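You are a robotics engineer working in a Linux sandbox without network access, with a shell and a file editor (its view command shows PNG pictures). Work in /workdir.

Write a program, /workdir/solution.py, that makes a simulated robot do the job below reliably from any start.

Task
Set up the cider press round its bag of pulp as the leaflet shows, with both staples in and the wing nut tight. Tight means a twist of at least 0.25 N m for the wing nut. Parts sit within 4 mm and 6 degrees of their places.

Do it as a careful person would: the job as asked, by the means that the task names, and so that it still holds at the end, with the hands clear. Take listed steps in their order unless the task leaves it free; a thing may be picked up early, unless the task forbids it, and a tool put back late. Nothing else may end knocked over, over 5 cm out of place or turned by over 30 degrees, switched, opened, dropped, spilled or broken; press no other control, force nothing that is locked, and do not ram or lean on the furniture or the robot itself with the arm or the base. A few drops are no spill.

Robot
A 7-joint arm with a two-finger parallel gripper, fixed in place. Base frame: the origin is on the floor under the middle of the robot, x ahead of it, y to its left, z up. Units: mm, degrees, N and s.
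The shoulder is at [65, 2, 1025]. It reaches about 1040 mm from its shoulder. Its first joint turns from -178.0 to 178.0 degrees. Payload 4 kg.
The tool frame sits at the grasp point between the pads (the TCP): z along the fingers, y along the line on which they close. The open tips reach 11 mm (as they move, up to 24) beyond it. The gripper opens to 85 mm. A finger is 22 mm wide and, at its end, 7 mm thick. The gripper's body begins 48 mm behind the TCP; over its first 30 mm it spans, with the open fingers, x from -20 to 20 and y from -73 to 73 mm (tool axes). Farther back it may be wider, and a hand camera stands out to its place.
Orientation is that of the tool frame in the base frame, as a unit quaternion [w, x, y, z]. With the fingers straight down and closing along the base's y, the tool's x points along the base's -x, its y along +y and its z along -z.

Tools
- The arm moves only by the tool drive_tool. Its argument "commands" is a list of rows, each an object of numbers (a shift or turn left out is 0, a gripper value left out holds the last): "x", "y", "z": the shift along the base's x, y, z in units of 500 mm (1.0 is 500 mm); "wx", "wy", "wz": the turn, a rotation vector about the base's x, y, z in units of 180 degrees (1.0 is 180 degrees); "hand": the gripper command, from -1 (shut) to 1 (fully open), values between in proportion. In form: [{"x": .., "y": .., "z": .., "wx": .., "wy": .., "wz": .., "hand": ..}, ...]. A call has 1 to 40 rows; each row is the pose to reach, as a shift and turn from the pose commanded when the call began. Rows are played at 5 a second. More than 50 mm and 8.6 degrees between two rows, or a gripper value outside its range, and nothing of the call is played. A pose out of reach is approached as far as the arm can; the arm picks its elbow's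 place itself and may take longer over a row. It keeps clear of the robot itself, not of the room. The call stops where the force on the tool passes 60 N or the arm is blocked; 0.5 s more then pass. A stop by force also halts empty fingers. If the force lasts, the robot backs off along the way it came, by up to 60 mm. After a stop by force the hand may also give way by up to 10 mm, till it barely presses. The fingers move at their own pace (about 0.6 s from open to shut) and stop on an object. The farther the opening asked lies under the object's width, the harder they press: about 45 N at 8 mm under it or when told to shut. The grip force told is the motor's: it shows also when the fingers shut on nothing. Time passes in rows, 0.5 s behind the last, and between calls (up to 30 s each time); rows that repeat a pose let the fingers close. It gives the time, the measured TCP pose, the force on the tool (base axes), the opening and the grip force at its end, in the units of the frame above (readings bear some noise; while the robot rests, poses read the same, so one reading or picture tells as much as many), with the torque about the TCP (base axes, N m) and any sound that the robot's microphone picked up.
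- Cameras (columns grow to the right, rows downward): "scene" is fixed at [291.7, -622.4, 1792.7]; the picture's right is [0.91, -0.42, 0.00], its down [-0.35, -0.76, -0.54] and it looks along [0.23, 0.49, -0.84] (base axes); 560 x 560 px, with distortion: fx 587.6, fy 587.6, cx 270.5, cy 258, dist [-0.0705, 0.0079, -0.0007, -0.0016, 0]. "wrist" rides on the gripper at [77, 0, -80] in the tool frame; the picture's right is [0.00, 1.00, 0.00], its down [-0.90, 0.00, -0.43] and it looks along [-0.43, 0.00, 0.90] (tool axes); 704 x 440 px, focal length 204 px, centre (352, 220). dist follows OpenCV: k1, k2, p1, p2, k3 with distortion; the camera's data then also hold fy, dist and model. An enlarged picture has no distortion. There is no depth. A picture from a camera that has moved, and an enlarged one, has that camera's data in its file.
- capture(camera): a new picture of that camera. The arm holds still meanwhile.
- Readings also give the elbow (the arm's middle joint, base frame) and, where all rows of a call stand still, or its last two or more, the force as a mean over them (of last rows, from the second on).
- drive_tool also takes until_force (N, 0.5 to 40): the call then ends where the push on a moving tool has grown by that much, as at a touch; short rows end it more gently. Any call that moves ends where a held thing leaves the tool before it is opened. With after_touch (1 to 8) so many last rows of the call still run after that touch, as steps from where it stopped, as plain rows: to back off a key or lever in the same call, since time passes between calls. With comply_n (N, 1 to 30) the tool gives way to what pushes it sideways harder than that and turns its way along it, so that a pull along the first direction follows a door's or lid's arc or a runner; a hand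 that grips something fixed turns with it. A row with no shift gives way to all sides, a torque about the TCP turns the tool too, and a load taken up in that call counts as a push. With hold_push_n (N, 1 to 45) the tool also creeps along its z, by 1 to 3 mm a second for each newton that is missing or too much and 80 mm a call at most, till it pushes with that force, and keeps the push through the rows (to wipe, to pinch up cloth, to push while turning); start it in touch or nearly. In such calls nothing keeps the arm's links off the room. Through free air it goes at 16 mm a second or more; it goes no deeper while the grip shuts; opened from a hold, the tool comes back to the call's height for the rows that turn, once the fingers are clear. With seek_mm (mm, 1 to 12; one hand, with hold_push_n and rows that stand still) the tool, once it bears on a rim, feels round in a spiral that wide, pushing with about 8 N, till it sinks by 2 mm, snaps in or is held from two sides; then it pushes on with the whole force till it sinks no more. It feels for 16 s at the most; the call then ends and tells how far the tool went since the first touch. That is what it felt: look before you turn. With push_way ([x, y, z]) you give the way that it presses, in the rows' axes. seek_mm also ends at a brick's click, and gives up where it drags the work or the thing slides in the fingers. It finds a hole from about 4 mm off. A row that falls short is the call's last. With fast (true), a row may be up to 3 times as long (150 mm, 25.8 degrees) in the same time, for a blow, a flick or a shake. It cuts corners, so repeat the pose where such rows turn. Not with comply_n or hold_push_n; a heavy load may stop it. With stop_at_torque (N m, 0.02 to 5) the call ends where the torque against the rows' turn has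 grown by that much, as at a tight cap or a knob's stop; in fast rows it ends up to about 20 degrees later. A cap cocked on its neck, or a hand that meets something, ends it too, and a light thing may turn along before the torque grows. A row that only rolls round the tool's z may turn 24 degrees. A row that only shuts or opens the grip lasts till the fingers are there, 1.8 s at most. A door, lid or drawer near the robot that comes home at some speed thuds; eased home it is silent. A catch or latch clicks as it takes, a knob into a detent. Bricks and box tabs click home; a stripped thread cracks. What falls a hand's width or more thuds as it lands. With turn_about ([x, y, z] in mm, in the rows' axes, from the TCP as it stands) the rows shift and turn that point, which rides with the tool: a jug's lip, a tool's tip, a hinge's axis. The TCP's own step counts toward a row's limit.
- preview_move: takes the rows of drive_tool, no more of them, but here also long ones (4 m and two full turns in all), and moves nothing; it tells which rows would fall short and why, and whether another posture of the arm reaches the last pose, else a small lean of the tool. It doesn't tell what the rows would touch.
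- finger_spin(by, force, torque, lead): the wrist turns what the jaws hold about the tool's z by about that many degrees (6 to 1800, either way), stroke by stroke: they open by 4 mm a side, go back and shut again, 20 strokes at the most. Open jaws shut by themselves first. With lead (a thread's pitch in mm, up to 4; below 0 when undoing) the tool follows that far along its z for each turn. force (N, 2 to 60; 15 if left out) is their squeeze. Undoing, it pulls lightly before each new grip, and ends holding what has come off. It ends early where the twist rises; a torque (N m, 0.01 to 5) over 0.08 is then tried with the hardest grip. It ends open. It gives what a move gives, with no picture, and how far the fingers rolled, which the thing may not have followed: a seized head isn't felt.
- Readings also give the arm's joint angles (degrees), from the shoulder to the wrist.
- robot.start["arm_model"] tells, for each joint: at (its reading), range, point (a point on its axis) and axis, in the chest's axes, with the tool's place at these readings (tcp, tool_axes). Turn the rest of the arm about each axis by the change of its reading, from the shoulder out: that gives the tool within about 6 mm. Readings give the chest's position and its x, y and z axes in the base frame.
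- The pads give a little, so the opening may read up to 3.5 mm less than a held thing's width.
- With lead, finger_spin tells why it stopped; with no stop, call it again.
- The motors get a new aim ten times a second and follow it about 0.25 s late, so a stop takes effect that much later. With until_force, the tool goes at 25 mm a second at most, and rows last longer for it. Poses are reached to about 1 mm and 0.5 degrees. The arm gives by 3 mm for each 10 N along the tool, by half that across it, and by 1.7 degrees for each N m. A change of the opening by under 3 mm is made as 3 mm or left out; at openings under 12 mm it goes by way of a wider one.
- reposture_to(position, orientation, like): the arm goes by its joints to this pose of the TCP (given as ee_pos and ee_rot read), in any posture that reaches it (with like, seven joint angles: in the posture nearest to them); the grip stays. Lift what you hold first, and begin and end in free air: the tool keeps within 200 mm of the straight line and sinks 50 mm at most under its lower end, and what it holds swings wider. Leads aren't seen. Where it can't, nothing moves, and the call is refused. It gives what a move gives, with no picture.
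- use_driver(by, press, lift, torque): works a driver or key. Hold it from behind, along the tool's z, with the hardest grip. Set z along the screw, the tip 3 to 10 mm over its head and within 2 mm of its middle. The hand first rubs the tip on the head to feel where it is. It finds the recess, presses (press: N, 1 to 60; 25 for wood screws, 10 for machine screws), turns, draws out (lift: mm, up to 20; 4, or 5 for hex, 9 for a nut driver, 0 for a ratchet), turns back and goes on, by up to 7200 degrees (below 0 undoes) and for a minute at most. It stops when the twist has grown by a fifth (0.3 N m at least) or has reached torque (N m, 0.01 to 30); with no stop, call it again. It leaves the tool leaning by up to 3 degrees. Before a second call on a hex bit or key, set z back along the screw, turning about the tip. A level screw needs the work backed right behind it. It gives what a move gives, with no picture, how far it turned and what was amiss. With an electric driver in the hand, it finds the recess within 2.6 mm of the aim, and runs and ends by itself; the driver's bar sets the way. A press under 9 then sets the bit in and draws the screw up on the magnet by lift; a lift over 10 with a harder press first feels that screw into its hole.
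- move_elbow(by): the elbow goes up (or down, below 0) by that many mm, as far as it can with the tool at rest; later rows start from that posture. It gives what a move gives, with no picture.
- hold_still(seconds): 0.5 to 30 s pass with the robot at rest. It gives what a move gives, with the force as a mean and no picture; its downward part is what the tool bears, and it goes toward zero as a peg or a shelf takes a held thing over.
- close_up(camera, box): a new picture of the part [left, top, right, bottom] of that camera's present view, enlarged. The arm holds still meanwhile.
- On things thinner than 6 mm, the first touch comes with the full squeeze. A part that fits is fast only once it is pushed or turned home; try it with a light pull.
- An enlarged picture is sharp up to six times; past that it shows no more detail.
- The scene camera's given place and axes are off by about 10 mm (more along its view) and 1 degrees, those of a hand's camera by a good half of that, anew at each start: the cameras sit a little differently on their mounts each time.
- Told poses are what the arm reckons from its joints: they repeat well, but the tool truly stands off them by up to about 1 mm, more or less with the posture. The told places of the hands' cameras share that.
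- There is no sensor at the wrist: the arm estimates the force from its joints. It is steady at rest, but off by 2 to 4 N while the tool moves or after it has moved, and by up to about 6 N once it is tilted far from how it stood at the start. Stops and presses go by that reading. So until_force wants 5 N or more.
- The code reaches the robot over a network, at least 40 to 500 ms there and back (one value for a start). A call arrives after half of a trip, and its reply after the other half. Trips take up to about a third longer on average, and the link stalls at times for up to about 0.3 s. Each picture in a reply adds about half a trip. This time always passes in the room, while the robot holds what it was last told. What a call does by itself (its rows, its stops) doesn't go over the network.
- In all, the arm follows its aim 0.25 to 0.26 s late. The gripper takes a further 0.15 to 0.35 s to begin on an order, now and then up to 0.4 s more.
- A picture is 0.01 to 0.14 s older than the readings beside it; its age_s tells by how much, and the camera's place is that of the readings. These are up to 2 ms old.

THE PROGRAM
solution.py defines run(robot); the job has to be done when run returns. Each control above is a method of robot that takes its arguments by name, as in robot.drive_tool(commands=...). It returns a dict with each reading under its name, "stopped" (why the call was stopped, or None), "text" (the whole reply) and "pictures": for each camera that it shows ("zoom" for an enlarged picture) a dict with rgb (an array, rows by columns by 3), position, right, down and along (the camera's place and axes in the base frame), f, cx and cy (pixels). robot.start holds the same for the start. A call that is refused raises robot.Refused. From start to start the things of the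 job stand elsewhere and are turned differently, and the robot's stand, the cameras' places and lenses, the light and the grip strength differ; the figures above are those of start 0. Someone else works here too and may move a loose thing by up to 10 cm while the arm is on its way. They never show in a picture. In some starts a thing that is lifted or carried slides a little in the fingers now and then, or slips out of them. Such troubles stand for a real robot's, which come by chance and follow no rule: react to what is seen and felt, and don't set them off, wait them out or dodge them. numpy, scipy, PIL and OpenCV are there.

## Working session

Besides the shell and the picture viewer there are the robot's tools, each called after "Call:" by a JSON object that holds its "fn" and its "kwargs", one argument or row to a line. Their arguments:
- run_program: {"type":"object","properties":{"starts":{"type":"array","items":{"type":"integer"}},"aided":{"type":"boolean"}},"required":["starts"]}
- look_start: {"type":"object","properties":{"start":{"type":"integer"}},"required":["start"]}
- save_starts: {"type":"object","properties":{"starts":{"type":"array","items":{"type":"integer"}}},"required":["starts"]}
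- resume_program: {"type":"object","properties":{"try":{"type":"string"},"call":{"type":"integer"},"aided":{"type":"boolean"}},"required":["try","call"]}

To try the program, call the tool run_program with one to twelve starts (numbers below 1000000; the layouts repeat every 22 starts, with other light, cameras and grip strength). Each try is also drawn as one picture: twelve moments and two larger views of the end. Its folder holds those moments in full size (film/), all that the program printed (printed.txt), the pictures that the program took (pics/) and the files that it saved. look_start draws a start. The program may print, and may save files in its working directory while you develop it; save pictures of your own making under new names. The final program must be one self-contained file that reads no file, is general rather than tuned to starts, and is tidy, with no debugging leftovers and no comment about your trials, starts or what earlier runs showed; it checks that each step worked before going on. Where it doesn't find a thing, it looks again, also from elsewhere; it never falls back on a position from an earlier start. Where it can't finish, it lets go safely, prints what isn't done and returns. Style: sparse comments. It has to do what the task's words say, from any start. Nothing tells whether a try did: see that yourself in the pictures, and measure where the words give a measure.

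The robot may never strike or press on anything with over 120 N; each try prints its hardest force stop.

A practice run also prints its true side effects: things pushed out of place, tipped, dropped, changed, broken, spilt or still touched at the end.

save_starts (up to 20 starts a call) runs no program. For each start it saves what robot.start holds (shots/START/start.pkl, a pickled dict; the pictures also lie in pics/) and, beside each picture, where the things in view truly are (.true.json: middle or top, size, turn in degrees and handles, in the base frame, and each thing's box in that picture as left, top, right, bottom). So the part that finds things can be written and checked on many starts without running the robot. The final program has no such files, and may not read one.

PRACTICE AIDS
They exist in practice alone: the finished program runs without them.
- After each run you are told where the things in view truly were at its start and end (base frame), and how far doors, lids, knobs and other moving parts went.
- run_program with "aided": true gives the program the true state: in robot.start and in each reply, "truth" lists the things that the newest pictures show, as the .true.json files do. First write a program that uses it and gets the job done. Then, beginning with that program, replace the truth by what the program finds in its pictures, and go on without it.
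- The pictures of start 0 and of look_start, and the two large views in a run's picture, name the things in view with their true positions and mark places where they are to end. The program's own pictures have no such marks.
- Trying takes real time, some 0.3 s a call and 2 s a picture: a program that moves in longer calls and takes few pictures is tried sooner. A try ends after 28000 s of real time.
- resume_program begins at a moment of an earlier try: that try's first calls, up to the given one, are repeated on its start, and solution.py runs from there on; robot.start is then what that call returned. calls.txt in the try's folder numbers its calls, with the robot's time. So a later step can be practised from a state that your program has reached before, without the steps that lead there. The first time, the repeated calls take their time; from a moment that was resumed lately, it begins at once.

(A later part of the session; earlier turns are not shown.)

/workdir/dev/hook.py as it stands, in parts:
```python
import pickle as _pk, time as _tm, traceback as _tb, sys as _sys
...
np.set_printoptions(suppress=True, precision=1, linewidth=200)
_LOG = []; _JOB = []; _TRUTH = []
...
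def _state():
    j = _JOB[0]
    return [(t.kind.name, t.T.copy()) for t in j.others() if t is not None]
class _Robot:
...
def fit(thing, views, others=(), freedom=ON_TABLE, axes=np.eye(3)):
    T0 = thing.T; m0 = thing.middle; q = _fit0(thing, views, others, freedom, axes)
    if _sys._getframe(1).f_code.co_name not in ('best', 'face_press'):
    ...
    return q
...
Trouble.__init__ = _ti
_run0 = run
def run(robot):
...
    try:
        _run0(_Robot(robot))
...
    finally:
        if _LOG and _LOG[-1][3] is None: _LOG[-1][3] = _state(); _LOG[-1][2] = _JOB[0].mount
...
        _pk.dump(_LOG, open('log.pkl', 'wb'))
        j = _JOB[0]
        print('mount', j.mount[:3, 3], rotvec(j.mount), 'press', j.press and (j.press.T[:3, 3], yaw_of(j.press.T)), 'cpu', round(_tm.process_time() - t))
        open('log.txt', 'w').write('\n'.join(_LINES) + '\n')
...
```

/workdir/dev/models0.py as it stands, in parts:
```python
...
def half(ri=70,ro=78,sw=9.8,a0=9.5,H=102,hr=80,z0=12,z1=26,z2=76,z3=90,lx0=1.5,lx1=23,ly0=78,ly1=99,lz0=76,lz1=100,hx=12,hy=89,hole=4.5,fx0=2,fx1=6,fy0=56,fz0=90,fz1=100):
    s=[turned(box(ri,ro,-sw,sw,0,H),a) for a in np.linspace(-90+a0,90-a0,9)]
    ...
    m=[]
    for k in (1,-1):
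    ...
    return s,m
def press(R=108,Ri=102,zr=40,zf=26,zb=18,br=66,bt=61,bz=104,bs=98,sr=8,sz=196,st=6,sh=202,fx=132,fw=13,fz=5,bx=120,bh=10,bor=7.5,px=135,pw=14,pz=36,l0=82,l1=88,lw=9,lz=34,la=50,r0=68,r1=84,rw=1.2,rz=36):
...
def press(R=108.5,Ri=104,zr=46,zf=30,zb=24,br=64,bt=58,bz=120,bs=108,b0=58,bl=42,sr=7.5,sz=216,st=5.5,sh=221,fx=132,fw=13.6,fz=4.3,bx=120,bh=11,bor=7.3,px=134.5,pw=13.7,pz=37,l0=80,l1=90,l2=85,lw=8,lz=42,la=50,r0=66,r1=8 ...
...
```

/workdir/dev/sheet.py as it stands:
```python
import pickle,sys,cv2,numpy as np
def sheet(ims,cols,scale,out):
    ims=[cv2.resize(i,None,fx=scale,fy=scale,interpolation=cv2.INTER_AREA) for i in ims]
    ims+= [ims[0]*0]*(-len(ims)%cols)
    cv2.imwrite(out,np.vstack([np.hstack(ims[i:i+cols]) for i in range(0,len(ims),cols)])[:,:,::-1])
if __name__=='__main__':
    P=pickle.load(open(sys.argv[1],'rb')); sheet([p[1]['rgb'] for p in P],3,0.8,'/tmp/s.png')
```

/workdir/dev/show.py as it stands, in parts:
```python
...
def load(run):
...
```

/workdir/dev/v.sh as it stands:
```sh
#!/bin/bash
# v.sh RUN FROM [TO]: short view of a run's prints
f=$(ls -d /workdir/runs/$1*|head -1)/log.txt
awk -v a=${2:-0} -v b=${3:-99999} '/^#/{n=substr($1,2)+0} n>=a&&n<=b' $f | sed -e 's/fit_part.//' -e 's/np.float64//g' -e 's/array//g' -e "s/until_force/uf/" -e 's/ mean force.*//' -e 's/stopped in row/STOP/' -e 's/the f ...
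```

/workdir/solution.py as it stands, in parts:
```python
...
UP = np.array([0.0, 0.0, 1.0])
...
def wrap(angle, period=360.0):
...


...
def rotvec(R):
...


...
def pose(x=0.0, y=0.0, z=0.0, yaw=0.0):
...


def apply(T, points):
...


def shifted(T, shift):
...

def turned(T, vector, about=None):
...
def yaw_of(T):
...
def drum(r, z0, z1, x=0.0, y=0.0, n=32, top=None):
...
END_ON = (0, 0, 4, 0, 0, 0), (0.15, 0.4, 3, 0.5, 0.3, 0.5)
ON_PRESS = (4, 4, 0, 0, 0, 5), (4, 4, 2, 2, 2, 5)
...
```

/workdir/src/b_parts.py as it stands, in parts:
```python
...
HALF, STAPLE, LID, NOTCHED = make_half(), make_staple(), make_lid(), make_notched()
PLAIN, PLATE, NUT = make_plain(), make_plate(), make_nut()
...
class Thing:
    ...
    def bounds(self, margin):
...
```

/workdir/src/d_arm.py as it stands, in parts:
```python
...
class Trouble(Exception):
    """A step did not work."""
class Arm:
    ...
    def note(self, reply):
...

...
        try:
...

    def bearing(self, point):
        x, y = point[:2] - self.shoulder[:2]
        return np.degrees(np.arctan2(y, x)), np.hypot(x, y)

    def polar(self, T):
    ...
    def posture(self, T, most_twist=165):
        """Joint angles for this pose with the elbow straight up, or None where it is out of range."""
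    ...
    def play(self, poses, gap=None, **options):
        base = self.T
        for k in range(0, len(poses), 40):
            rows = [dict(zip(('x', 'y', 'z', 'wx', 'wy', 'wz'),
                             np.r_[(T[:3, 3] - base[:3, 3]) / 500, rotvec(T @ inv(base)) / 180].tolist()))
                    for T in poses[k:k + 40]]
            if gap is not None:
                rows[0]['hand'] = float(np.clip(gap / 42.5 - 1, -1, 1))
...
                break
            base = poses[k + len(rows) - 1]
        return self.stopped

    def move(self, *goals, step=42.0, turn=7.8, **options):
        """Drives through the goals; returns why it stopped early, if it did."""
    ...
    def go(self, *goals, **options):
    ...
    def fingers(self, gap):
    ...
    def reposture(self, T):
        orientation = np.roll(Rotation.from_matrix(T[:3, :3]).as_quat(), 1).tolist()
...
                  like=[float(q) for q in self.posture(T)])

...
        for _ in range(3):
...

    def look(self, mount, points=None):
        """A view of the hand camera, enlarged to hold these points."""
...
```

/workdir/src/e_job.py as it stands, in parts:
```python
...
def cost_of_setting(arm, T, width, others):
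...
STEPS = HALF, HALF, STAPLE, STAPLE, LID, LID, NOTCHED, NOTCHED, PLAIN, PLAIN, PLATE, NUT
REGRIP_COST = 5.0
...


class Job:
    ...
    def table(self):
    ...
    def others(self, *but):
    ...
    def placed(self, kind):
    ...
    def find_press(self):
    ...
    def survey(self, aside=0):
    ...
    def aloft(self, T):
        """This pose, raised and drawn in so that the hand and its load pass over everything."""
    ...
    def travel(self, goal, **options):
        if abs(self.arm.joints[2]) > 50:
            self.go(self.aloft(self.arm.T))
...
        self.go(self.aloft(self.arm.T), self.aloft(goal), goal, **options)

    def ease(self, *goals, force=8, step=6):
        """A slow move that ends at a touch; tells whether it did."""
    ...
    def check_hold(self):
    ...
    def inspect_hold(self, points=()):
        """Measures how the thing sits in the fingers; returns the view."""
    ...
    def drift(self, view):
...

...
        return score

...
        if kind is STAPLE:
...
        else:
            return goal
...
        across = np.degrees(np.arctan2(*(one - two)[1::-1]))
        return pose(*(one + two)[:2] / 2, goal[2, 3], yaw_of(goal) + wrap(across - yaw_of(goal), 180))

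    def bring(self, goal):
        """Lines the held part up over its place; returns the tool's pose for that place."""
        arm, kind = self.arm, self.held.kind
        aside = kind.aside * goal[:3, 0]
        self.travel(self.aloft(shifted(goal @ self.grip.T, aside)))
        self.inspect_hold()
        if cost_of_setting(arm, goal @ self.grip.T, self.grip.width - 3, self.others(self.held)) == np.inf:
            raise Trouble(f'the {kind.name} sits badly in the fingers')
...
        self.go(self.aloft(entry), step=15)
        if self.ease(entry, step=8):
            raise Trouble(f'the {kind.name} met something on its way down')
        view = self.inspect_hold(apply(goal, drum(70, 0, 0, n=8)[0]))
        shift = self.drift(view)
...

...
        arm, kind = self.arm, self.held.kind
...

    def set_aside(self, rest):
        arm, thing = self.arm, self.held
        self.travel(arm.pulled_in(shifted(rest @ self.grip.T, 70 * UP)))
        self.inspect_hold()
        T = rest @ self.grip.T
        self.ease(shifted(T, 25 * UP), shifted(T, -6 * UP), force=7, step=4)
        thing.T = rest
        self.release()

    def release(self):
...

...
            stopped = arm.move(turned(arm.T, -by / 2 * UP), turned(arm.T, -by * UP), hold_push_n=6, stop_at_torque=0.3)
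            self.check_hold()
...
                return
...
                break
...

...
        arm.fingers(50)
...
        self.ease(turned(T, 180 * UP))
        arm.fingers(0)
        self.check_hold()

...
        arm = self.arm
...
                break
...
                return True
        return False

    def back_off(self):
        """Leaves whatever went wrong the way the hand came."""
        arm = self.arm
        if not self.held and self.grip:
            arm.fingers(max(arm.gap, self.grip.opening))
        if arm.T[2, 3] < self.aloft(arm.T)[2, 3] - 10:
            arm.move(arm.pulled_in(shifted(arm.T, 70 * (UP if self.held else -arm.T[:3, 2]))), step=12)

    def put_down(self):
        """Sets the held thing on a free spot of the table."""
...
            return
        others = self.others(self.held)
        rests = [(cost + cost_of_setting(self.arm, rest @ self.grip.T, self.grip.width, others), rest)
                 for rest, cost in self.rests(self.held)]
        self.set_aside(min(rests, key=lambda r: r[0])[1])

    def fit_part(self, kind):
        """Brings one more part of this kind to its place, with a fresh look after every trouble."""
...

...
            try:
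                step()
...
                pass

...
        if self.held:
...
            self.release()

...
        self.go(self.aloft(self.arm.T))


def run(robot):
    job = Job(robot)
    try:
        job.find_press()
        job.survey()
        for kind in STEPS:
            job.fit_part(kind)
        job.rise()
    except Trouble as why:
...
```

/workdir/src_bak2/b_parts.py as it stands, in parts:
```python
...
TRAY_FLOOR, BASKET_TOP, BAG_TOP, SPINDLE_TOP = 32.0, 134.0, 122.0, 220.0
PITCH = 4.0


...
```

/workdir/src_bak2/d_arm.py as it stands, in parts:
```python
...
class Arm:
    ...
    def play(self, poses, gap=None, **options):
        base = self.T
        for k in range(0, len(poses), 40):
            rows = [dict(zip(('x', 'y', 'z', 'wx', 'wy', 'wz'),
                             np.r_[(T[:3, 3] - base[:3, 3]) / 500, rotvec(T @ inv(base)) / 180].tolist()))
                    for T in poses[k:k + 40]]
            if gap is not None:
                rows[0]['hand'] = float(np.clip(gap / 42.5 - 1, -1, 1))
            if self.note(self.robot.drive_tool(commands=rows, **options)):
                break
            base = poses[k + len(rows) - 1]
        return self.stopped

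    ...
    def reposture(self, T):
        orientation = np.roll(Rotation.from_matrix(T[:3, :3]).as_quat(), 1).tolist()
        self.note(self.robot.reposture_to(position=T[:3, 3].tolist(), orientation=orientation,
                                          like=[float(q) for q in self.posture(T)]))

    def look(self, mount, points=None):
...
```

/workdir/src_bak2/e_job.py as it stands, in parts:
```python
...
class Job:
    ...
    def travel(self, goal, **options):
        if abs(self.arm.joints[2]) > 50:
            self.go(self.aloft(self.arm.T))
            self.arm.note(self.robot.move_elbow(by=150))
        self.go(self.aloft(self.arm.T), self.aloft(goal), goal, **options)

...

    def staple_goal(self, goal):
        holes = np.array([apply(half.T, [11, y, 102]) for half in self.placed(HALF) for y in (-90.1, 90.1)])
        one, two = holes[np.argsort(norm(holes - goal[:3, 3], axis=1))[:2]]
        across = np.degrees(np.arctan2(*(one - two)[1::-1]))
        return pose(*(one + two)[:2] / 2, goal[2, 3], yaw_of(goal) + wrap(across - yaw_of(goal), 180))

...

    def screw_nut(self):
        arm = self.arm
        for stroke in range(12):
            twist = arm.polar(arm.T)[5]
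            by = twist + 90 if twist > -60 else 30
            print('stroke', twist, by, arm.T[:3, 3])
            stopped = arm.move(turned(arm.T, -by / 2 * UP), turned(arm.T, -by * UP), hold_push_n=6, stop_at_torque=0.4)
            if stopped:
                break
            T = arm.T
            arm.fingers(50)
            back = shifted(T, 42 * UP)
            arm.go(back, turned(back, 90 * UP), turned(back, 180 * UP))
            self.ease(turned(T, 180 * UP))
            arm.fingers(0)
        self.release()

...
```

```bash
cd /workdir; cp -r src src_bak2; python3 - <<'EOF'
import re
p='src/e_job.py'; s=open(p).read()

a=s.index("    def staple_goal(self, goal):"); b=s.index("    def set_aside(self, rest):")
s=s[:a]+'''    def refit(self, thing, view, shift):
        """Measures a part on the press in a view that shows the press shifted by this much."""
        seen = Thing(thing.kind, shifted(thing.T, shift))
        score = fit(seen, [view], self.others(thing), END_ON if thing.kind is STAPLE else ON_PRESS)
        if score > 0.3:
            thing.T = shifted(seen.T, -shift)
        return score

    def seat(self, kind, goal):
        """The goal, moved onto the two holes or notches that take this kind of part."""
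        if kind is STAPLE:
            points = np.array([apply(half.T, [11, y, 102]) for half in self.placed(HALF) for y in (-90.1, 90.1)])
        elif kind is PLAIN:
            points = np.array([apply(block.T, [x, 0, 20]) for block in self.placed(NOTCHED) for x in (-24, 24)])
        else:
            return goal
        one, two = points[np.argsort(norm(points - goal[:3, 3], axis=1))[:2]]
        across = np.degrees(np.arctan2(*(one - two)[1::-1]))
        return pose(*(one + two)[:2] / 2, goal[2, 3], yaw_of(goal) + wrap(across - yaw_of(goal), 180))

    def bring(self, goal):
        """Lines the held part up over its place; returns the tool's pose for that place."""
        arm, kind = self.arm, self.held.kind
        aside = kind.aside * goal[:3, 0]
        self.travel(self.aloft(shifted(goal @ self.grip.T, aside)))
        self.inspect_hold()
        if cost_of_setting(arm, goal @ self.grip.T, self.grip.width - 3, self.others(self.held)) == np.inf:
            raise Trouble(f'the {kind.name} sits badly in the fingers')
        entry = shifted(self.seat(kind, goal) @ self.grip.T, aside + kind.entry * UP)
        self.go(self.aloft(entry), step=15)
        if self.ease(entry, step=8):
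            raise Trouble(f'the {kind.name} met something on its way down')
        view = self.inspect_hold(apply(goal, drum(70, 0, 0, n=8)[0]))
        shift = self.drift(view)
        for block in self.placed(NOTCHED) if kind is PLAIN else ():
            self.refit(block, view, shift)
        return shifted(self.seat(kind, goal), shift) @ self.grip.T

    def lower(self, T, across):
        """Lets the held part down to this pose of the tool, feeling for the way in where it catches."""
        arm, kind = self.arm, self.held.kind
        slack = 8 if kind is STAPLE else 2.5
        self.ease(shifted(T, kind.entry * UP), shifted(T, -(slack + 2) * UP), force=7, step=2.5)
        for aside in (1, -1, 2, -2) if kind is PLAIN else (0,):
            high = arm.T[2, 3] - T[2, 3]
            if high < slack:
                return
            if kind in (STAPLE, PLATE):
                arm.play([arm.T] * 3, hold_push_n=12, seek_mm=5, push_way=[0, 0, -1])
                self.check_hold()
            elif kind is PLAIN:
                self.go(shifted(arm.T, 4 * UP), shifted(T, (high + 4) * UP + aside * across))
                self.ease(shifted(T, aside * across - 4.5 * UP), force=7, step=2.5)
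        if arm.T[2, 3] > T[2, 3] + slack:
            raise Trouble(f'the {kind.name} did not go down into its place')

    def set_in_place(self, goal):
        thing, kind = self.held, self.held.kind
        place = int(np.argmin([norm((self.press.T @ p - goal)[:3] @ [*kind.shape.middle, 1]) for p in kind.places]))
        T = self.bring(goal)
        if kind is NUT:
            self.screw_down(T)
            goal = pose(*goal[:3, 3], yaw_of(self.arm.T @ inv(self.grip.T)) + 45)
        else:
            self.lower(T, goal[:3, 1])
        thing.T = self.seat(kind, goal)
        self.release()
        view = self.look(thing.bounds(30))
        score = self.refit(thing, view, self.drift(view))
        off, turn = norm(thing.middle - apply(goal, kind.shape.middle)), norm(rotvec(thing.T @ inv(goal)))
        print('   placed', kind.name, round(score, 2), round(off, 1), round(turn, 1))
        if kind is not NUT and (score < 0.3 or off > (6 if kind is STAPLE else 3) or turn > 4.5 and kind.period):
            raise Trouble(f'the {kind.name} is not in its place')
        thing.place = place

'''+s[b:]

a=s.index("    def screw_nut(self):"); b=s.index("    def back_off(self):")
s=s[:a]+'''    def screw_down(self, seated):
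        """Sets the nut on the spindle and runs it down in half turns till it is tight."""
        arm, heights = self.arm, []
        self.ease(shifted(seated, NUT.entry * UP), seated, force=6, step=2)
        for _ in range(40):
            by = max(arm.polar(arm.T)[5] + 90, 30)
            stopped = arm.move(turned(arm.T, -by / 2 * UP), turned(arm.T, -by * UP), hold_push_n=6, stop_at_torque=0.3)
            self.check_hold()
            heights.append(arm.T[2, 3] - seated[2, 3])
            if stopped and heights[-1] < 4 and self.tighten():
                return
            if len(heights) > 5 and heights[-1] > heights[-6] - 2:
                break
            if arm.polar(arm.T)[5] < -20:
                self.regrip_nut()
        raise Trouble('the wing nut does not run down the spindle')

    def regrip_nut(self):
        arm, T = self.arm, self.arm.T
        above = shifted(T, 42 * UP)
        arm.fingers(50)
        arm.go(above, turned(above, 90 * UP), turned(above, 180 * UP))
        self.ease(turned(T, 180 * UP))
        arm.fingers(0)
        self.check_hold()

    def tighten(self):
        """Turns on by small steps, letting the fingers come up against the wings; tells whether the nut is tight."""
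        arm = self.arm
        while abs(arm.joints[6]) < 165 and arm.polar(arm.T)[5] > -170:
            if arm.play([turned(arm.T, -angle * UP) for angle in (1, 2, 3, 4, 4)]):
                break
            if arm.torque[2] > TIGHT and arm.resting_torque()[2] > TIGHT:
                return True
        return False

'''+s[b:]
s=s.replace("REGRIP_COST = 5.0\n","REGRIP_COST = 5.0\nTIGHT = 0.6  # N m\n")

a=s.index("def run(robot):")
s=s[:a]+'''    def withdraw(self):
        """Lets go of whatever is held, on a free spot if it can, and lifts the hand clear."""
        for step in (self.back_off, self.put_down, self.let_go, self.rise):
            try:
                step()
            except Trouble:
                pass

    def let_go(self):
        if self.held:
            self.ease(shifted(self.arm.T, (self.table - self.arm.T[2, 3]) * UP))
            self.release()

    def rise(self):
        self.go(self.aloft(self.arm.T))


def run(robot):
    job = Job(robot)
    try:
        job.find_press()
        job.survey()
        for kind in STEPS:
            job.fit_part(kind)
        job.rise()
    except Trouble as why:
        if job.press:
            job.withdraw()
        done = sum(thing.place is not None for thing in job.parts)
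        print(f'Stopped: {why}. Not fitted:', ', '.join(kind.name for kind in STEPS[done:]))
'''
s=s.replace('''        """Sets the held thing on a free spot of the table."""
        others''','''        """Sets the held thing on a free spot of the table."""
        if not self.held:
            return
        others''')
s=s.replace("\n\n\n    def withdraw","\n\n    def withdraw")
open(p,'w').write(s)

p='src/d_arm.py'; s=open(p).read()
s=s.replace('''    def bearing(self, point):''','''    def call(self, control, **arguments):
        try:
            return self.note(getattr(self.robot, control)(**arguments))
        except self.robot.Refused as refusal:
            raise Trouble(f'a move was refused ({refusal})')

    def bearing(self, point):''',1)
s=s.replace("if self.note(self.robot.drive_tool(commands=rows, **options)):","if self.call('drive_tool', commands=rows, **options):")
s=s.replace('''        self.note(self.robot.reposture_to(position=T[:3, 3].tolist(), orientation=orientation,
                                          like=[float(q) for q in self.posture(T)]))
''','''        self.call('reposture_to', position=T[:3, 3].tolist(), orientation=orientation,
                  like=[float(q) for q in self.posture(T)])

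    def resting_torque(self):
        readings = []
        for _ in range(3):
            self.call('hold_still', seconds=0.5)
            readings.append(self.torque)
        return np.mean(readings, axis=0)
''')
open(p,'w').write(s)
p='src/e_job.py'; s=open(p).read()
s=s.replace("self.arm.note(self.robot.move_elbow(by=150))","self.arm.call('move_elbow', by=150)")
open(p,'w').write(s)
p='src/b_parts.py'; s=open(p).read()
s=s.replace("PITCH = 4.0\n","")
open(p,'w').write(s)

p='dev/hook.py'; s=open(p).read()
s=s.replace("np.set_printoptions(","_LINES = []; _print0 = print\ndef print(*a):\n    _LINES.append(' '.join(map(str, a)))\nnp.set_printoptions(",1)
s=s[:s.index("_run0 = run")]+'''_run0 = run
def run(robot):
    _LOG.clear(); _LINES.clear(); t = _tm.process_time()
    try:
        _run0(_Robot(robot))
    except Exception:
        print('!! CRASH', _tb.format_exc()[-700:])
    finally:
        if _LOG and _LOG[-1][3] is None: _LOG[-1][3] = _state(); _LOG[-1][2] = _JOB[0].mount
        for e in _LOG: e[0]['rgb'] = cv2.imencode('.jpg', e[0]['rgb'], [1, 97])[1]
        _pk.dump(_LOG, open('log.pkl', 'wb'))
        j = _JOB[0]
        print('mount', j.mount[:3, 3], rotvec(j.mount), 'press', j.press and (j.press.T[:3, 3], yaw_of(j.press.T)), 'cpu', round(_tm.process_time() - t))
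        open('log.txt', 'w').write('\\n'.join(_LINES) + '\\n')
        n = 0; out = []
        for l in _LINES:
            if l.startswith('#'): n = l.split()[0]
            if l.startswith(('!!', 'Stopped')) and 'held thing left' not in l: out.append(f"{n} {l.replace('!! TROUBLE the ', '')[:(60, 700)['CRASH' in l]]}")
        _print0('; '.join(out[:8] + out[8:][-2:]), f'[{len(out)} troubles]')
'''
open(p,'w').write(s)
EOF
sed -i 's#/printed.txt#/log.txt#' dev/v.sh; cat dev/show.py; cd dev; python3 build.py hook.py; python3 -c "import ast;ast.parse(open('/workdir/solution.py').read())"; df -h /workdir | tail -1; du -sh /workdir/runs/012_start1
```

```text
from sol import *
from sheet import sheet
import pickle,sys,glob
KINDS={k.name:k for k in (PRESS,HOLDER,LEAFLET,HALF,STAPLE,LID,NOTCHED,PLAIN,PLATE,NUT)}
def load(run):
    return pickle.load(open(glob.glob(f'/workdir/runs/{run}*/log.pkl')[0],'rb'))
def entry(e):
    return View(e[0],e[1],e[2]),[Thing(KINDS[n],T) for n,T in e[3]]
if __name__=='__main__':
    L=load(sys.argv[1]); ims=[]; raw='raw' in sys.argv; ks=[int(a) for a in sys.argv[2:] if a!='raw']
    for k in ks:
        v,things=entry(L[k]); im=v.rgb.copy()
        for t in [] if raw else things:
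            m=Match(t.kind.shape,t.T,v,1.0,[o for o in things if o is not t])
            for uv,met in zip(v.project(m.points),m.met): cv2.circle(im,tuple(int(round(a)) for a in uv),1,(0,255,0) if met else (255,0,255),-1)
        cv2.putText(im,f'{k}: {L[k][4]}',(5,20),0,.6,(255,255,0),2); ims.append(im)
    sheet(ims,*((3,.7) if len(ks)>4 else (2,.9) if len(ks)>1 else (1,1.3)),'/tmp/s.png')
/dev/vda        252G  1.9G   80G   3% /
130M	/workdir/runs/012_start1
```

```bash
cd /workdir/dev; python3 - <<'EOF'
s=open('show.py').read()
s=s.replace("    return pickle.load(open(glob.glob(f'/workdir/runs/{run}*/log.pkl')[0],'rb'))","    L=pickle.load(open(glob.glob(f'/workdir/runs/{run}*/log.pkl')[0],'rb'))\n    for e in L:\n        if e[0]['rgb'].ndim<3: e[0]['rgb']=cv2.imdecode(e[0]['rgb'],1)\n    return L")
open('show.py','w').write(s)
EOF
```

```text
(no output)
```

Call:
{"fn": "run_program", "kwargs": {
  "starts": [0,2,3,4,5,6,7,8],
  "aided": true
}}

```text
start 0: the program ran to its end; ended at 891 s after 348 calls; force stops 0; side effects: none; picture: runs/016_start0/film.png
truly, at the start (base frame, mm): basket half middle [476.0, -69.0, 791.0], turned 176.0 degrees; locking staple middle [497.0, -230.0, 772.0], turned -90.0 degrees; half lid middle [776.0, -171.0, 757.0], turned -104.0 degrees; notched block middle [454.0, 106.0, 753.0], turned -87.0 degrees; plain block middle [599.0, 228.0, 752.0], turned 70.0 degrees; basket half middle [650.0, 106.0, 791.0], turned -87.0 degrees; locking staple middle [497.0, 130.0, 772.0], turned -90.0 degrees; half lid middle [608.0, -275.0, 757.0], turned -130.0 degrees; notched block middle [507.0, 309.0, 753.0], turned -128.0 degrees; plain block middle [684.0, 322.0, 752.0], turned -1.0 degrees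; pressure plate middle [728.0, -516.0, 751.0], turned 108.0 degrees; wing nut middle [712.0, -407.0, 758.0], turned -22.0 degrees
truly, at the end (base frame, mm): basket half middle [616.0, -10.0, 823.0], turned 90.0 degrees; locking staple middle [526.0, -50.0, 870.0], turned -91.0 degrees; half lid middle [616.0, -11.0, 879.0], turned 90.0 degrees; notched block middle [643.0, -51.0, 891.0], turned -90.0 degrees; plain block middle [618.0, -76.0, 910.0], turned 0.0 degrees; basket half middle [615.0, -90.0, 823.0], turned -90.0 degrees; locking staple middle [705.0, -50.0, 870.0], turned 89.0 degrees; half lid middle [616.0, -89.0, 879.0], turned -90.0 degrees; notched block middle [588.0, -52.0, 891.0], turned 90.0 degrees; plain block middle [615.0, -28.0, 910.0], turned 0.0 degrees; pressure plate middle [615.0, -50.0, 933.0], turned 143.0 degrees; wing nut middle [615.0, -50.0, 962.0], turned -38.0 degrees; leaflet middle [926.0, 156.0, 873.0], turned -77.0 degrees
 [0 troubles]

start 2: the program ran to its end; ended at 863 s after 316 calls; force stops 0; side effects: none; picture: runs/016_start2/film.png
truly, at the start (base frame, mm): basket half middle [712.0, -161.0, 791.0], turned 60.0 degrees; locking staple middle [497.0, -180.0, 772.0], turned -90.0 degrees; half lid middle [525.0, -517.0, 757.0], turned -69.0 degrees; notched block middle [551.0, 329.0, 753.0], turned -81.0 degrees; plain block middle [753.0, 412.0, 752.0], turned -90.0 degrees; basket half middle [757.0, 139.0, 791.0], turned 150.0 degrees; locking staple middle [497.0, 180.0, 772.0], turned -90.0 degrees; half lid middle [474.0, -317.0, 757.0], turned -168.0 degrees; notched block middle [584.0, 200.0, 753.0], turned -179.0 degrees; plain block middle [661.0, 351.0, 752.0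], turned -98.0 degrees; pressure plate middle [574.0, -304.0, 751.0], turned -80.0 degrees; wing nut middle [901.0, -275.0, 758.0], turned -157.0 degrees
truly, at the end (base frame, mm): basket half middle [615.0, 40.0, 823.0], turned 90.0 degrees; locking staple middle [525.0, -1.0, 870.0], turned -87.0 degrees; half lid middle [616.0, -39.0, 879.0], turned -90.0 degrees; notched block middle [643.0, 0.0, 891.0], turned 90.0 degrees; plain block middle [615.0, 23.0, 910.0], turned 180.0 degrees; basket half middle [616.0, -41.0, 823.0], turned -90.0 degrees; locking staple middle [705.0, -1.0, 870.0], turned 94.0 degrees; half lid middle [616.0, 39.0, 879.0], turned 90.0 degrees; notched block middle [587.0, -1.0, 891.0], turned 90.0 degrees; plain block middle [617.0, -24.0, 910.0], turned -180.0 degrees; pressure plate middle [615.0, 0.0, 933.0], turned -46.0 degrees; wing nut middle [615.0, 0.0, 962.0], turned 153.0 degrees
#28 basket half is not where it was [1 troubles]

start 3: the program ran to its end; ended at 291 s after 124 calls; force stops 0; side effects: none; picture: runs/016_start3/film.png
truly, at the start (base frame, mm): basket half middle [685.0, -183.0, 791.0], turned 91.0 degrees; locking staple middle [447.0, -180.0, 772.0], turned -90.0 degrees; half lid middle [513.0, -320.0, 757.0], turned -163.0 degrees; notched block middle [497.0, 336.0, 753.0], turned 99.0 degrees; plain block middle [438.0, 309.0, 752.0], turned -85.0 degrees; basket half middle [697.0, 208.0, 791.0], turned 9.0 degrees; locking staple middle [447.0, 180.0, 772.0], turned -90.0 degrees; half lid middle [670.0, -492.0, 757.0], turned -86.0 degrees; notched block middle [595.0, 196.0, 753.0], turned -106.0 degrees; plain block middle [646.0, 424.0, 752.0], turned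 -71.0 degrees; pressure plate middle [855.0, -204.0, 751.0], turned -68.0 degrees; wing nut middle [702.0, -300.0, 758.0], turned -32.0 degrees
truly, at the end (base frame, mm): basket half middle [565.0, 40.0, 823.0], turned 90.0 degrees; locking staple middle [597.0, -195.0, 766.0], turned -180.0 degrees; half lid middle [513.0, -320.0, 757.0], turned -163.0 degrees; notched block middle [497.0, 336.0, 753.0], turned 99.0 degrees; plain block middle [438.0, 309.0, 752.0], turned -85.0 degrees; basket half middle [565.0, -41.0, 823.0], turned -90.0 degrees; locking staple middle [475.0, 0.0, 870.0], turned -91.0 degrees; half lid middle [670.0, -492.0, 757.0], turned -86.0 degrees; notched block middle [595.0, 196.0, 753.0], turned -106.0 degrees; plain block middle [646.0, 424.0, 752.0], turned -71.0 degrees; pressure plate middle [855.0, -204.0, 751.0], turned -68.0 degrees; wing nut middle [702.0, -300.0, 758.0], turned -32.0 degrees
#83 staple sits badly in the fingers; #85 staple sits badly in the fingers; #100 staple is not seen in the fingers; #102 staple is not seen in the fingers; #104 staple is not seen in the fingers; #107 staple is not seen in the fingers; #110 staple is not seen in the fingers; #113 staple is not seen in the fingers; #119 staple is not seen in the fingers; #124 Stopped: the staple is not seen in the fingers. Not fitted:  [11 troubles]

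start 4: the program ran to its end; ended at 482 s after 248 calls; force stops 0; side effects: none; picture: runs/016_start4/film.png
truly, at the start (base frame, mm): basket half middle [542.0, -236.0, 791.0], turned 88.0 degrees; locking staple middle [397.0, -230.0, 772.0], turned -90.0 degrees; half lid middle [549.0, -347.0, 757.0], turned -104.0 degrees; notched block middle [463.0, 338.0, 753.0], turned -85.0 degrees; plain block middle [385.0, 275.0, 752.0], turned -104.0 degrees; basket half middle [564.0, 162.0, 791.0], turned 99.0 degrees; locking staple middle [397.0, 130.0, 772.0], turned -90.0 degrees; half lid middle [453.0, -513.0, 757.0], turned 82.0 degrees; notched block middle [653.0, 345.0, 753.0], turned -176.0 degrees; plain block middle [359.0, -19.0, 752.0], turned -84.0 degrees; pressure plate middle [699.0, -324.0, 751.0], turned -105.0 degrees; wing nut middle [598.0, -490.0, 758.0], turned 45.0 degrees
truly, at the end (base frame, mm): basket half middle [542.0, -236.0, 791.0], turned 88.0 degrees; locking staple middle [397.0, -230.0, 772.0], turned -90.0 degrees; half lid middle [549.0, -347.0, 757.0], turned -104.0 degrees; notched block middle [463.0, 338.0, 753.0], turned -85.0 degrees; plain block middle [385.0, 275.0, 752.0], turned -104.0 degrees; basket half middle [514.0, -7.0, 823.0], turned 90.0 degrees; locking staple middle [397.0, 130.0, 772.0], turned -90.0 degrees; half lid middle [453.0, -513.0, 757.0], turned 82.0 degrees; notched block middle [653.0, 345.0, 753.0], turned -176.0 degrees; plain block middle [359.0, -19.0, 752.0], turned -84.0 degrees; pressure plate middle [699.0, -324.0, 751.0], turned -105.0 degrees; wing nut middle [598.0, -490.0, 758.0], turned 45.0 degrees; leaflet middle [852.0, 200.0, 873.0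], turned -99.0 degrees
#54 !! TROUBLE no basket half is in reach; #79 !! TROUBLE no basket half is in reach; #100 !! TROUBLE no basket half is in reach; #125 !! TROUBLE no basket half is in reach; #150 !! TROUBLE no basket half is in reach; #175 !! TROUBLE no basket half is in reach; #196 !! TROUBLE no basket half is in reach; #221 !! TROUBLE no basket half is in reach; #246 !! TROUBLE no basket half is in reach; #248 Stopped: no basket half is in reach. Not fitted: basket half [10 troubles]

start 5: the program ran to its end; ended at 482 s after 239 calls; force stops 0; side effects: none; picture: runs/016_start5/film.png
truly, at the start (base frame, mm): basket half middle [582.0, -248.0, 791.0], turned 92.0 degrees; locking staple middle [447.0, -280.0, 772.0], turned -90.0 degrees; half lid middle [558.0, -353.0, 757.0], turned -82.0 degrees; notched block middle [401.0, 81.0, 753.0], turned 76.0 degrees; plain block middle [542.0, 237.0, 752.0], turned -98.0 degrees; basket half middle [614.0, 50.0, 791.0], turned 73.0 degrees; locking staple middle [447.0, 80.0, 772.0], turned -90.0 degrees; half lid middle [514.0, -540.0, 757.0], turned 31.0 degrees; notched block middle [449.0, 301.0, 753.0], turned 86.0 degrees; plain block middle [633.0, 321.0, 752.0], turned 23.0 degrees; pressure plate middle [641.0, -467.0, 751.0], turned 56.0 degrees; wing nut middle [695.0, -604.0, 758.0], turned 42.0 degrees
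truly, at the end (base frame, mm): basket half middle [565.0, -141.0, 823.0], turned -90.0 degrees; locking staple middle [476.0, -101.0, 870.0], turned -94.0 degrees; half lid middle [558.0, -353.0, 757.0], turned -82.0 degrees; notched block middle [401.0, 81.0, 753.0], turned 76.0 degrees; plain block middle [542.0, 237.0, 752.0], turned -98.0 degrees; basket half middle [566.0, -60.0, 823.0], turned 90.0 degrees; locking staple middle [446.0, 80.0, 772.0], turned -90.0 degrees; half lid middle [514.0, -540.0, 757.0], turned 31.0 degrees; notched block middle [449.0, 301.0, 753.0], turned 86.0 degrees; plain block middle [633.0, 321.0, 752.0], turned 23.0 degrees; pressure plate middle [641.0, -467.0, 751.0], turned 56.0 degrees; wing nut middle [695.0, -604.0, 758.0], turned 42.0 degrees
#98 staple left the fingers; #116 !! TROUBLE no staple is in reach; #133 !! TROUBLE no staple is in reach; #150 !! TROUBLE no staple is in reach; #169 !! TROUBLE no staple is in reach; #186 !! TROUBLE no staple is in reach; #203 !! TROUBLE no staple is in reach; #220 !! TROUBLE no staple is in reach; #237 !! TROUBLE no staple is in reach; #239 Stopped: no staple is in reach. Not fitted: staple, half lid [10 troubles]

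start 6: the program ran to its end; ended at 169 s after 71 calls; force stops 0; side effects: none; picture: runs/016_start6/film.png
truly, at the start (base frame, mm): basket half middle [590.0, -291.0, 791.0], turned -90.0 degrees; locking staple middle [447.0, -280.0, 772.0], turned -90.0 degrees; half lid middle [603.0, -406.0, 757.0], turned -87.0 degrees; notched block middle [495.0, 239.0, 753.0], turned 84.0 degrees; plain block middle [553.0, 232.0, 752.0], turned -98.0 degrees; basket half middle [725.0, -118.0, 791.0], turned -1.0 degrees; locking staple middle [447.0, 80.0, 772.0], turned -90.0 degrees; half lid middle [629.0, -509.0, 757.0], turned -111.0 degrees; notched block middle [636.0, 70.0, 753.0], turned -133.0 degrees; plain block middle [655.0, 253.0, 752.0], turned -102.0 degrees; pressure plate middle [746.0, -379.0, 751.0], turned -169.0 degrees; wing nut middle [482.0, -526.0, 758.0], turned -49.0 degrees
truly, at the end (base frame, mm): basket half middle [566.0, -141.0, 823.0], turned -90.0 degrees; locking staple middle [447.0, -280.0, 772.0], turned -90.0 degrees; half lid middle [603.0, -406.0, 757.0], turned -87.0 degrees; notched block middle [495.0, 239.0, 753.0], turned 84.0 degrees; plain block middle [553.0, 232.0, 752.0], turned -98.0 degrees; basket half middle [794.0, -158.0, 791.0], turned 2.0 degrees; locking staple middle [447.0, 80.0, 772.0], turned -90.0 degrees; half lid middle [629.0, -509.0, 757.0], turned -111.0 degrees; notched block middle [636.0, 70.0, 753.0], turned -133.0 degrees; plain block middle [655.0, 253.0, 752.0], turned -102.0 degrees; pressure plate middle [746.0, -379.0, 751.0], turned -169.0 degrees; wing nut middle [482.0, -526.0, 758.0], turned -49.0 degrees
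#44 fingers met something by the basket half; #48 !! TROUBLE no basket half is in reach; #51 !! TROUBLE no basket half is in reach; #54 !! TROUBLE no basket half is in reach; #57 !! TROUBLE no basket half is in reach; #60 !! TROUBLE no basket half is in reach; #63 !! TROUBLE no basket half is in reach; #66 !! TROUBLE no basket half is in reach; #69 !! TROUBLE no basket half is in reach; #71 Stopped: no basket half is in reach. Not fitted: basket half [10 troubles]

start 7: the program ran to its end; ended at 1102 s after 489 calls; force stops 0; side effects: none; picture: runs/016_start7/film.png
truly, at the start (base frame, mm): basket half middle [719.0, -127.0, 791.0], turned 55.0 degrees; locking staple middle [397.0, -180.0, 772.0], turned -90.0 degrees; half lid middle [517.0, -232.0, 757.0], turned 77.0 degrees; notched block middle [401.0, 329.0, 753.0], turned -78.0 degrees; plain block middle [594.0, 305.0, 752.0], turned 179.0 degrees; basket half middle [585.0, 214.0, 791.0], turned 82.0 degrees; locking staple middle [397.0, 180.0, 772.0], turned -90.0 degrees; half lid middle [408.0, -385.0, 757.0], turned 112.0 degrees; notched block middle [453.0, 320.0, 753.0], turned -90.0 degrees; plain block middle [649.0, 414.0, 752.0], turned 51.0 degrees; pressure plate middle [550.0, -466.0, 751.0], turned 164.0 degrees; wing nut middle [630.0, -347.0, 758.0], turned 58.0 degrees
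truly, at the end (base frame, mm): basket half middle [515.0, -41.0, 823.0], turned -90.0 degrees; locking staple middle [425.0, -1.0, 870.0], turned -90.0 degrees; half lid middle [516.0, -38.0, 879.0], turned -90.0 degrees; notched block middle [488.0, -2.0, 891.0], turned 90.0 degrees; plain block middle [516.0, 24.0, 910.0], turned -177.0 degrees; basket half middle [516.0, 40.0, 823.0], turned 90.0 degrees; locking staple middle [606.0, -1.0, 870.0], turned 89.0 degrees; half lid middle [515.0, 38.0, 879.0], turned 90.0 degrees; notched block middle [543.0, 1.0, 891.0], turned -90.0 degrees; plain block middle [516.0, -25.0, 910.0], turned 3.0 degrees; pressure plate middle [514.0, 0.0, 933.0], turned -160.0 degrees; wing nut middle [515.0, 0.0, 962.0], turned -34.0 degrees
#32 basket half sits badly in the fingers; #34 basket half sits badly in the fingers; #50 basket half sits badly in the fingers; #52 basket half sits badly in the fingers; #68 basket half sits badly in the fingers; #70 basket half sits badly in the fingers; #142 !! TROUBLE no staple is in reach; #159 !! TROUBLE no staple is in reach; #340 plain block sits badly in the fingers; #354 plain block did not go down into its place [13 troubles]

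start 8: the program ran to its end; ended at 85 s after 34 calls; force stops 0; side effects: cp cage0 is still touched; picture: runs/016_start8/film.png
truly, at the start (base frame, mm): basket half middle [639.0, -114.0, 791.0], turned -91.0 degrees; locking staple middle [447.0, -130.0, 772.0], turned -90.0 degrees; half lid middle [740.0, 99.0, 757.0], turned 60.0 degrees; notched block middle [464.0, 353.0, 753.0], turned -85.0 degrees; plain block middle [638.0, 420.0, 752.0], turned 147.0 degrees; basket half middle [416.0, 71.0, 791.0], turned 160.0 degrees; locking staple middle [447.0, 230.0, 772.0], turned -90.0 degrees; half lid middle [464.0, -367.0, 757.0], turned -99.0 degrees; notched block middle [569.0, 283.0, 753.0], turned -109.0 degrees; plain block middle [682.0, 234.0, 752.0], turned 170.0 degrees; pressure plate middle [509.0, -241.0, 751.0], turned 165.0 degrees; wing nut middle [744.0, -224.0, 758.0], turned -149.0 degrees
truly, at the end (base frame, mm): basket half middle [566.0, 6.0, 1039.0], turned -90.0 degrees; locking staple middle [447.0, -130.0, 772.0], turned -90.0 degrees; half lid middle [740.0, 99.0, 757.0], turned 60.0 degrees; notched block middle [464.0, 353.0, 753.0], turned -85.0 degrees; plain block middle [638.0, 420.0, 752.0], turned 147.0 degrees; basket half middle [416.0, 71.0, 791.0], turned 160.0 degrees; locking staple middle [447.0, 230.0, 772.0], turned -90.0 degrees; half lid middle [464.0, -367.0, 757.0], turned -99.0 degrees; notched block middle [569.0, 283.0, 753.0], turned -109.0 degrees; plain block middle [682.0, 234.0, 752.0], turned 170.0 degrees; pressure plate middle [509.0, -241.0, 751.0], turned 165.0 degrees; wing nut middle [744.0, -224.0, 758.0], turned -149.0 degrees
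#32 basket half sits badly in the fingers; #34 basket half sits badly in the fingers; #34 !! CRASH Traceback (most recent call last):
  File "solution.py", line 1441, in run
    _run0(_Robot(robot))
    ~~~~~^^^^^^^^^^^^^^^
  File "solution.py", line 1375, in run
    job.fit_part(kind)
    ~~~~~~~~~~~~^^^^^^
  File "solution.py", line 1336, in fit_part
    self.put_down()
    ~~~~~~~~~~~~~^^
  File "solution.py", line 1322, in put_down
    self.set_aside(min(rests, key=lambda r: r[0])[1])
                   ~~~^^^^^^^^^^^^^^^^^^^^^^^^^^^
ValueError: min() iterable argument is empty
 [3 troubles]
```

```bash
cd /workdir/dev; W=190 ./v.sh 016_start8 21 36 | grep -v search; echo; W=190 ./v.sh 016_start3 76 104 | grep -v search
```

```text
#21 pic10 survey/look_down
#22 t48 survey/look_down/travel/go/go n12 p[468.9 390.8 1060. ] F[-2. -2.9 4.6] M[0.19, -0.16, 0.28] gap 85.0 gf 0.0 q[45 20 2 83 -1 55 1] 
#23 pic11 survey/look_down
 plan basket half [415.3 71.3 790.7] cost 1.79 (([74.7, 0. , 116.3]), 29, ([14.2, 334.5, 856. , -0. , -0. , 56.3]), ([13.9, 520.8, 888. , -0.1, -0. , -13.9])) 0.2s
 plan basket half [638.7 -115.2 790.7] cost 1.78 (([74.7, 0. , 116.3]), 29, ([-14.4, 596.6, 856.1, -0. , -0. , 13.3]), ([-2.7, 506.3, 888.1, -0.1, -0.1, 2.8])) 0.1s
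#24 t69 take/travel/go/go n23 p[638.4 -148.5 951. ] F[-1.8 -1.7 2.6] M[0.21, 0.07, 0.35] gap 28.9 gf 0.1 q[-8 44 16 59 -11 78 20] 
#25 pic12 take
 fit basket half 0.72 moved [-0.2 -0. -0. ] [-0. 0. 0.1] at [638.6 -115.3 790.7] yaw -91.0 tilt 0.0
#26 t71 take/go/go n2 p[638.6 -149. 927. ] F[-0.9 -0.7 2.7] M[0.1, -0.09, 0.21] gap 28.9 gf 0.2 q[-7 45 16 62 -11 75 21] 
#27 t75 take/ease n15 {'uf': 10} p[637.8 -148.9 855.6] F[-2.6 -1. 2.4] M[0.13, -0.36, 0.28] gap 28.9 gf 0.1 q[-6 49 16 68 -13 65 22] 
#28 pic13 take
 fit basket half 0.76 moved [-0.4 0.4 0. ] [-0. -0. -0.2] at [638.2 -114.9 790.7] yaw -91.1 tilt 0.0
#29 t77 take n4 p[637.8 -148.8 855.9] F[-2.6 -0.6 2.6] M[0.14, -0.35, 0.26] gap 9.0 gf 43.0 q[-6 49 16 68 -13 65 22] 
#30 t80 take/go/go n12 p[637.5 -148.8 976. ] F[-1.7 -0.9 -2.4] M[0.06, -0.22, 0.03] gap 9.0 gf 42.4 q[-7 43 17 57 -11 82 20] 
#31 t83 set_in_place/bring/travel/go/go n14 p[566.6 -28.4 1103.8] F[-0.1 -1.4 -0.7] M[0.13, -0.08, 0.24] gap 9.0 gf 41.9 q[5 27 16 61 -7 93 9] 
#32 pic14 set_in_place/bring/inspect_hold
 fit basket half 0.74 moved [-0.1 0.4 -0.3] [0. -0.1 -0.2] at [566.3 5.3 1039.1] yaw -89.7 tilt 0.4
!! TROUBLE the basket half sits badly in the fingers
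#33 t85 set_in_place/bring/travel/go/go n4 p[566.2 -27.6 1104. ] F[-0.1 -0.7 -1.6] M[0.02, -0.05, 0.27] gap 9.0 gf 43.2 q[5 28 16 60 -7 93 9] 
#34 pic15 set_in_place/bring/inspect_hold
 fit basket half 0.72 moved [-0.1 0.1 -0. ] [-0. -0.1 -0.1] at [565.4 5.7 1038.8] yaw -89.6 tilt 0.3
!! TROUBLE the basket half sits badly in the fingers
!! CRASH Traceback (most recent call last):
 File "solution.py", line 1441, in run
 _run0(_Robot(robot))
 ~~~~~^^^^^^^^^^^^^^^
 File "solution.py", line 1375, in run
 job.kind)
 ~~~~~~~~~~~~^^^^^^
 File "solution.py", line 1336, in fit_part
 self.put_down()
 ~~~~~~~~~~~~~^^
 File "solution.py", line 1322, in put_down
 self.set_aside(min(rests, key=lambda r: r[0])[1])
 ~~~^^^^^^^^^^^^^^^^^^^^^^^^^^^
ValueError: min() iterable argument is empty

mount [-1.6 4.5 -9.5] [-0.4 0.6 0.2] press (([565.8, 50.4, 739.7]), (0.06595182269849181)) cpu 20

#76 pic27 take
 fit staple holder 0.87 moved [0.2 0.3 -0. ] [-0. -0. 0.6] at [446.1 -180.6 759.2] yaw 89.7 tilt 0.0
#77 t188 take/go/go n2 p[446.6 -180.4 876.3] F[-1.1 1. -0.7] M[-0.12, -0.24, 0.1] gap 25.6 gf 0.0 q[-8 28 24 106 -15 49 -50] 
#78 t192 take/ease n15 {'uf': 10} p[447.4 -180.5 806.9] F[-0.1 0.4 0.5] M[0.05, -0.08, 0.08] gap 25.6 gf 0.0 q[-10 36 21 109 -19 39 -47] 
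#79 pic28 take
 fit staple holder 0.92 moved [-0. -0. -0.] [0. 0. 0.3] at [446.1 -180.6 759.2] yaw 90.0 tilt 0.0
#80 t194 take n4 p[447.5 -180.5 807. ] F[0.1 0.4 0.5] M[0.04, -0.08, 0.08] gap 8.0 gf 43.4 q[-10 36 21 109 -19 39 -47] 
#81 t196 take/go/go n7 p[447.9 -179.7 857.3] F[-0.3 0.6 -1.5] M[-0.06, -0.27, -0.19] gap 8.0 gf 44.2 q[-8 31 24 106 -16 47 -50] 
#82 t200 set_in_place/bring/travel/go/go n19 p[655. -0.6 1048.4] F[0. 0. -1.3] M[0.01, -0.24, 0.1] gap 8.0 gf 43.9 q[8 43 23 44 -16 96 -82] 
#83 pic29 set_in_place/bring/inspect_hold
 fit staple 0.77 moved [-0. -0. -3.3] [0.5 -0.1 -0.1] at [653.6 -1. 1018.2] yaw 90.1 tilt 0.4
!! TROUBLE the staple sits badly in the fingers
#84 t202 set_in_place/bring/travel/go/go n4 p[655.8 -1.4 1045.4] F[-0.5 -0.3 -0.1] M[0.08, -0.24, -0.03] gap 8.0 gf 43.8 q[8 43 23 44 -16 95 -82] 
#85 pic30 set_in_place/bring/inspect_hold
 fit staple 0.65 moved [-0. -0. 0.1] [0.2 -0.1 0. ] at [654.4 -1.6 1014.9] yaw 90.1 tilt 0.5
!! TROUBLE the staple sits badly in the fingers
#86 t208 put_down/set_aside/travel/go/go n23 p[595.8 -195.9 836.8] F[-0.6 -0.4 0.2] M[0.22, -0.13, -0.04] gap 8.0 gf 43.4 q[-1 51 39 76 -34 65 -137] 
#87 pic31 put_down/set_aside/inspect_hold
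 fit staple 0.84 moved [-0. 0. 0.3] [-0.2 -0.1 -0.4] at [595.3 -195.3 806.3] yaw 0.1 tilt 0.1
#88 t211 put_down/set_aside/ease n25 {'uf': 7} p[596.2 -196.6 800.8] F[-1.1 -0.2 0.5] M[0.13, -0.15, 0.01] gap 8.0 gf 43.3 q[-1 54 38 78 -35 61 -136] STOP 14: touch
#89 t213 put_down/set_aside/release n4 p[596.2 -196.7 800.9] F[-1.6 0.1 -0.2] M[0.11, -0.39, 0.11] gap 14.8 gf 0.1 q[-2 54 37 78 -36 60 -135] 
#90 t215 it_part/put_down/set_aside/release/go/go n7 p[596. -196.4 826. ] F[-0.9 -0.1 -0.4] M[0.03, -0.27, -0.06] gap 14.8 gf 0.1 q[-1 52 38 77 -34 63 -136] 
#91 t216 it_part/put_down/set_aside/release/go/go n5 p[596.2 -196.5 885.8] F[0. 0.1 0.6] M[0.12, -0.07, -0.11] gap 14.8 gf 0.1 q[-1 47 40 73 -32 71 -138] 
 plan staple [595.5 -195.8 737.2] cost 0.60 (([0. , 0. , 29.3]), 26, ([-20.1, 570. , 770.3, 0. , -0. , 20.1]), ([-0.1, 594.1, 904.3, -0. , 0. , 90. ])) 0.1s
#92 t225 take/travel/go/go n39 p[596.4 -195.5 864.6] F[-1. 0.5 0.9] M[0.04, -0.26, 0.17] gap 25.6 gf 0.2 q[-19 44 2 74 -2 61 21] 
#93 pic32 take
#94 t226 take/go/go n2 p[596. -195.5 841. ] F[0.3 0.1 -0.3] M[-0.04, -0.2, -0.02] gap 25.6 gf 0.0 q[-19 46 2 76 -2 58 21] 
#95 t230 take/ease n15 {'uf': 10} p[596.2 -195.3 770. ] F[0. 0.7 0.8] M[0.11, -0.18, 0.13] gap 25.6 gf 0.1 q[-19 52 2 79 -2 49 22] 
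#96 pic33 take
#97 t232 take n4 p[596.2 -195.3 770. ] F[0. 0.6 0.8] M[0.1, -0.19, 0.13] gap 7.6 gf 43.9 q[-19 52 2 79 -2 49 22] 
#98 t234 take/go/go n7 p[596.5 -195.2 820.7] F[-1.5 0.1 -0.6] M[0.0, -0.19, -0.15] gap 7.6 gf 44.3 q[-19 48 2 77 -2 56 22] 
#99 t239 set_in_place/bring/travel/go/go n24 p[655.1 -0.7 1046.9] F[-0.9 -0.4 -0.9] M[0.14, -0.18, -0.07] gap 7.6 gf 44.1 q[-6 43 -16 44 11 94 85] 
#100 pic34 set_in_place/bring/inspect_hold
 fit staple 0.24 moved [0. 0.1 -5. ] [0.1 -0. 0. ] at [654.4 -1.2 1019.1] yaw 89.8 tilt 0.5
!! TROUBLE the staple is not seen in the fingers
#101 t241 set_in_place/bring/travel/go/go n4 p[654.1 -0.2 1048.1] F[-0.6 -0.8 -0.8] M[0.09, -0.2, -0.06] gap 7.6 gf 43.8 q[-6 43 -16 44 11 94 85] 
#102 pic35 set_in_place/bring/inspect_hold
 fit staple 0.24 moved [0. 0.1 -4.9] [0.1 -0. 0. ] at [653.7 -0.5 1020.1] yaw 89.8 tilt 0.1
!! TROUBLE the staple is not seen in the fingers
#103 t247 put_down/set_aside/travel/go/go n23 p[596.2 -196.1 839.2] F[0.6 0.5 0.5] M[-0.07, -0.04, 0.08] gap 7.6 gf 44.1 q[-19 46 2 76 -2 58 22] 
#104 pic36 put_down/set_aside/inspect_hold
 fit staple 0.24 moved [0. 0.1 -5.1] [0.1 -0. 0. ] at [595.8 -196.6 811.4] yaw 0.1 tilt 0.0
!! TROUBLE the staple is not seen in the fingers
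```

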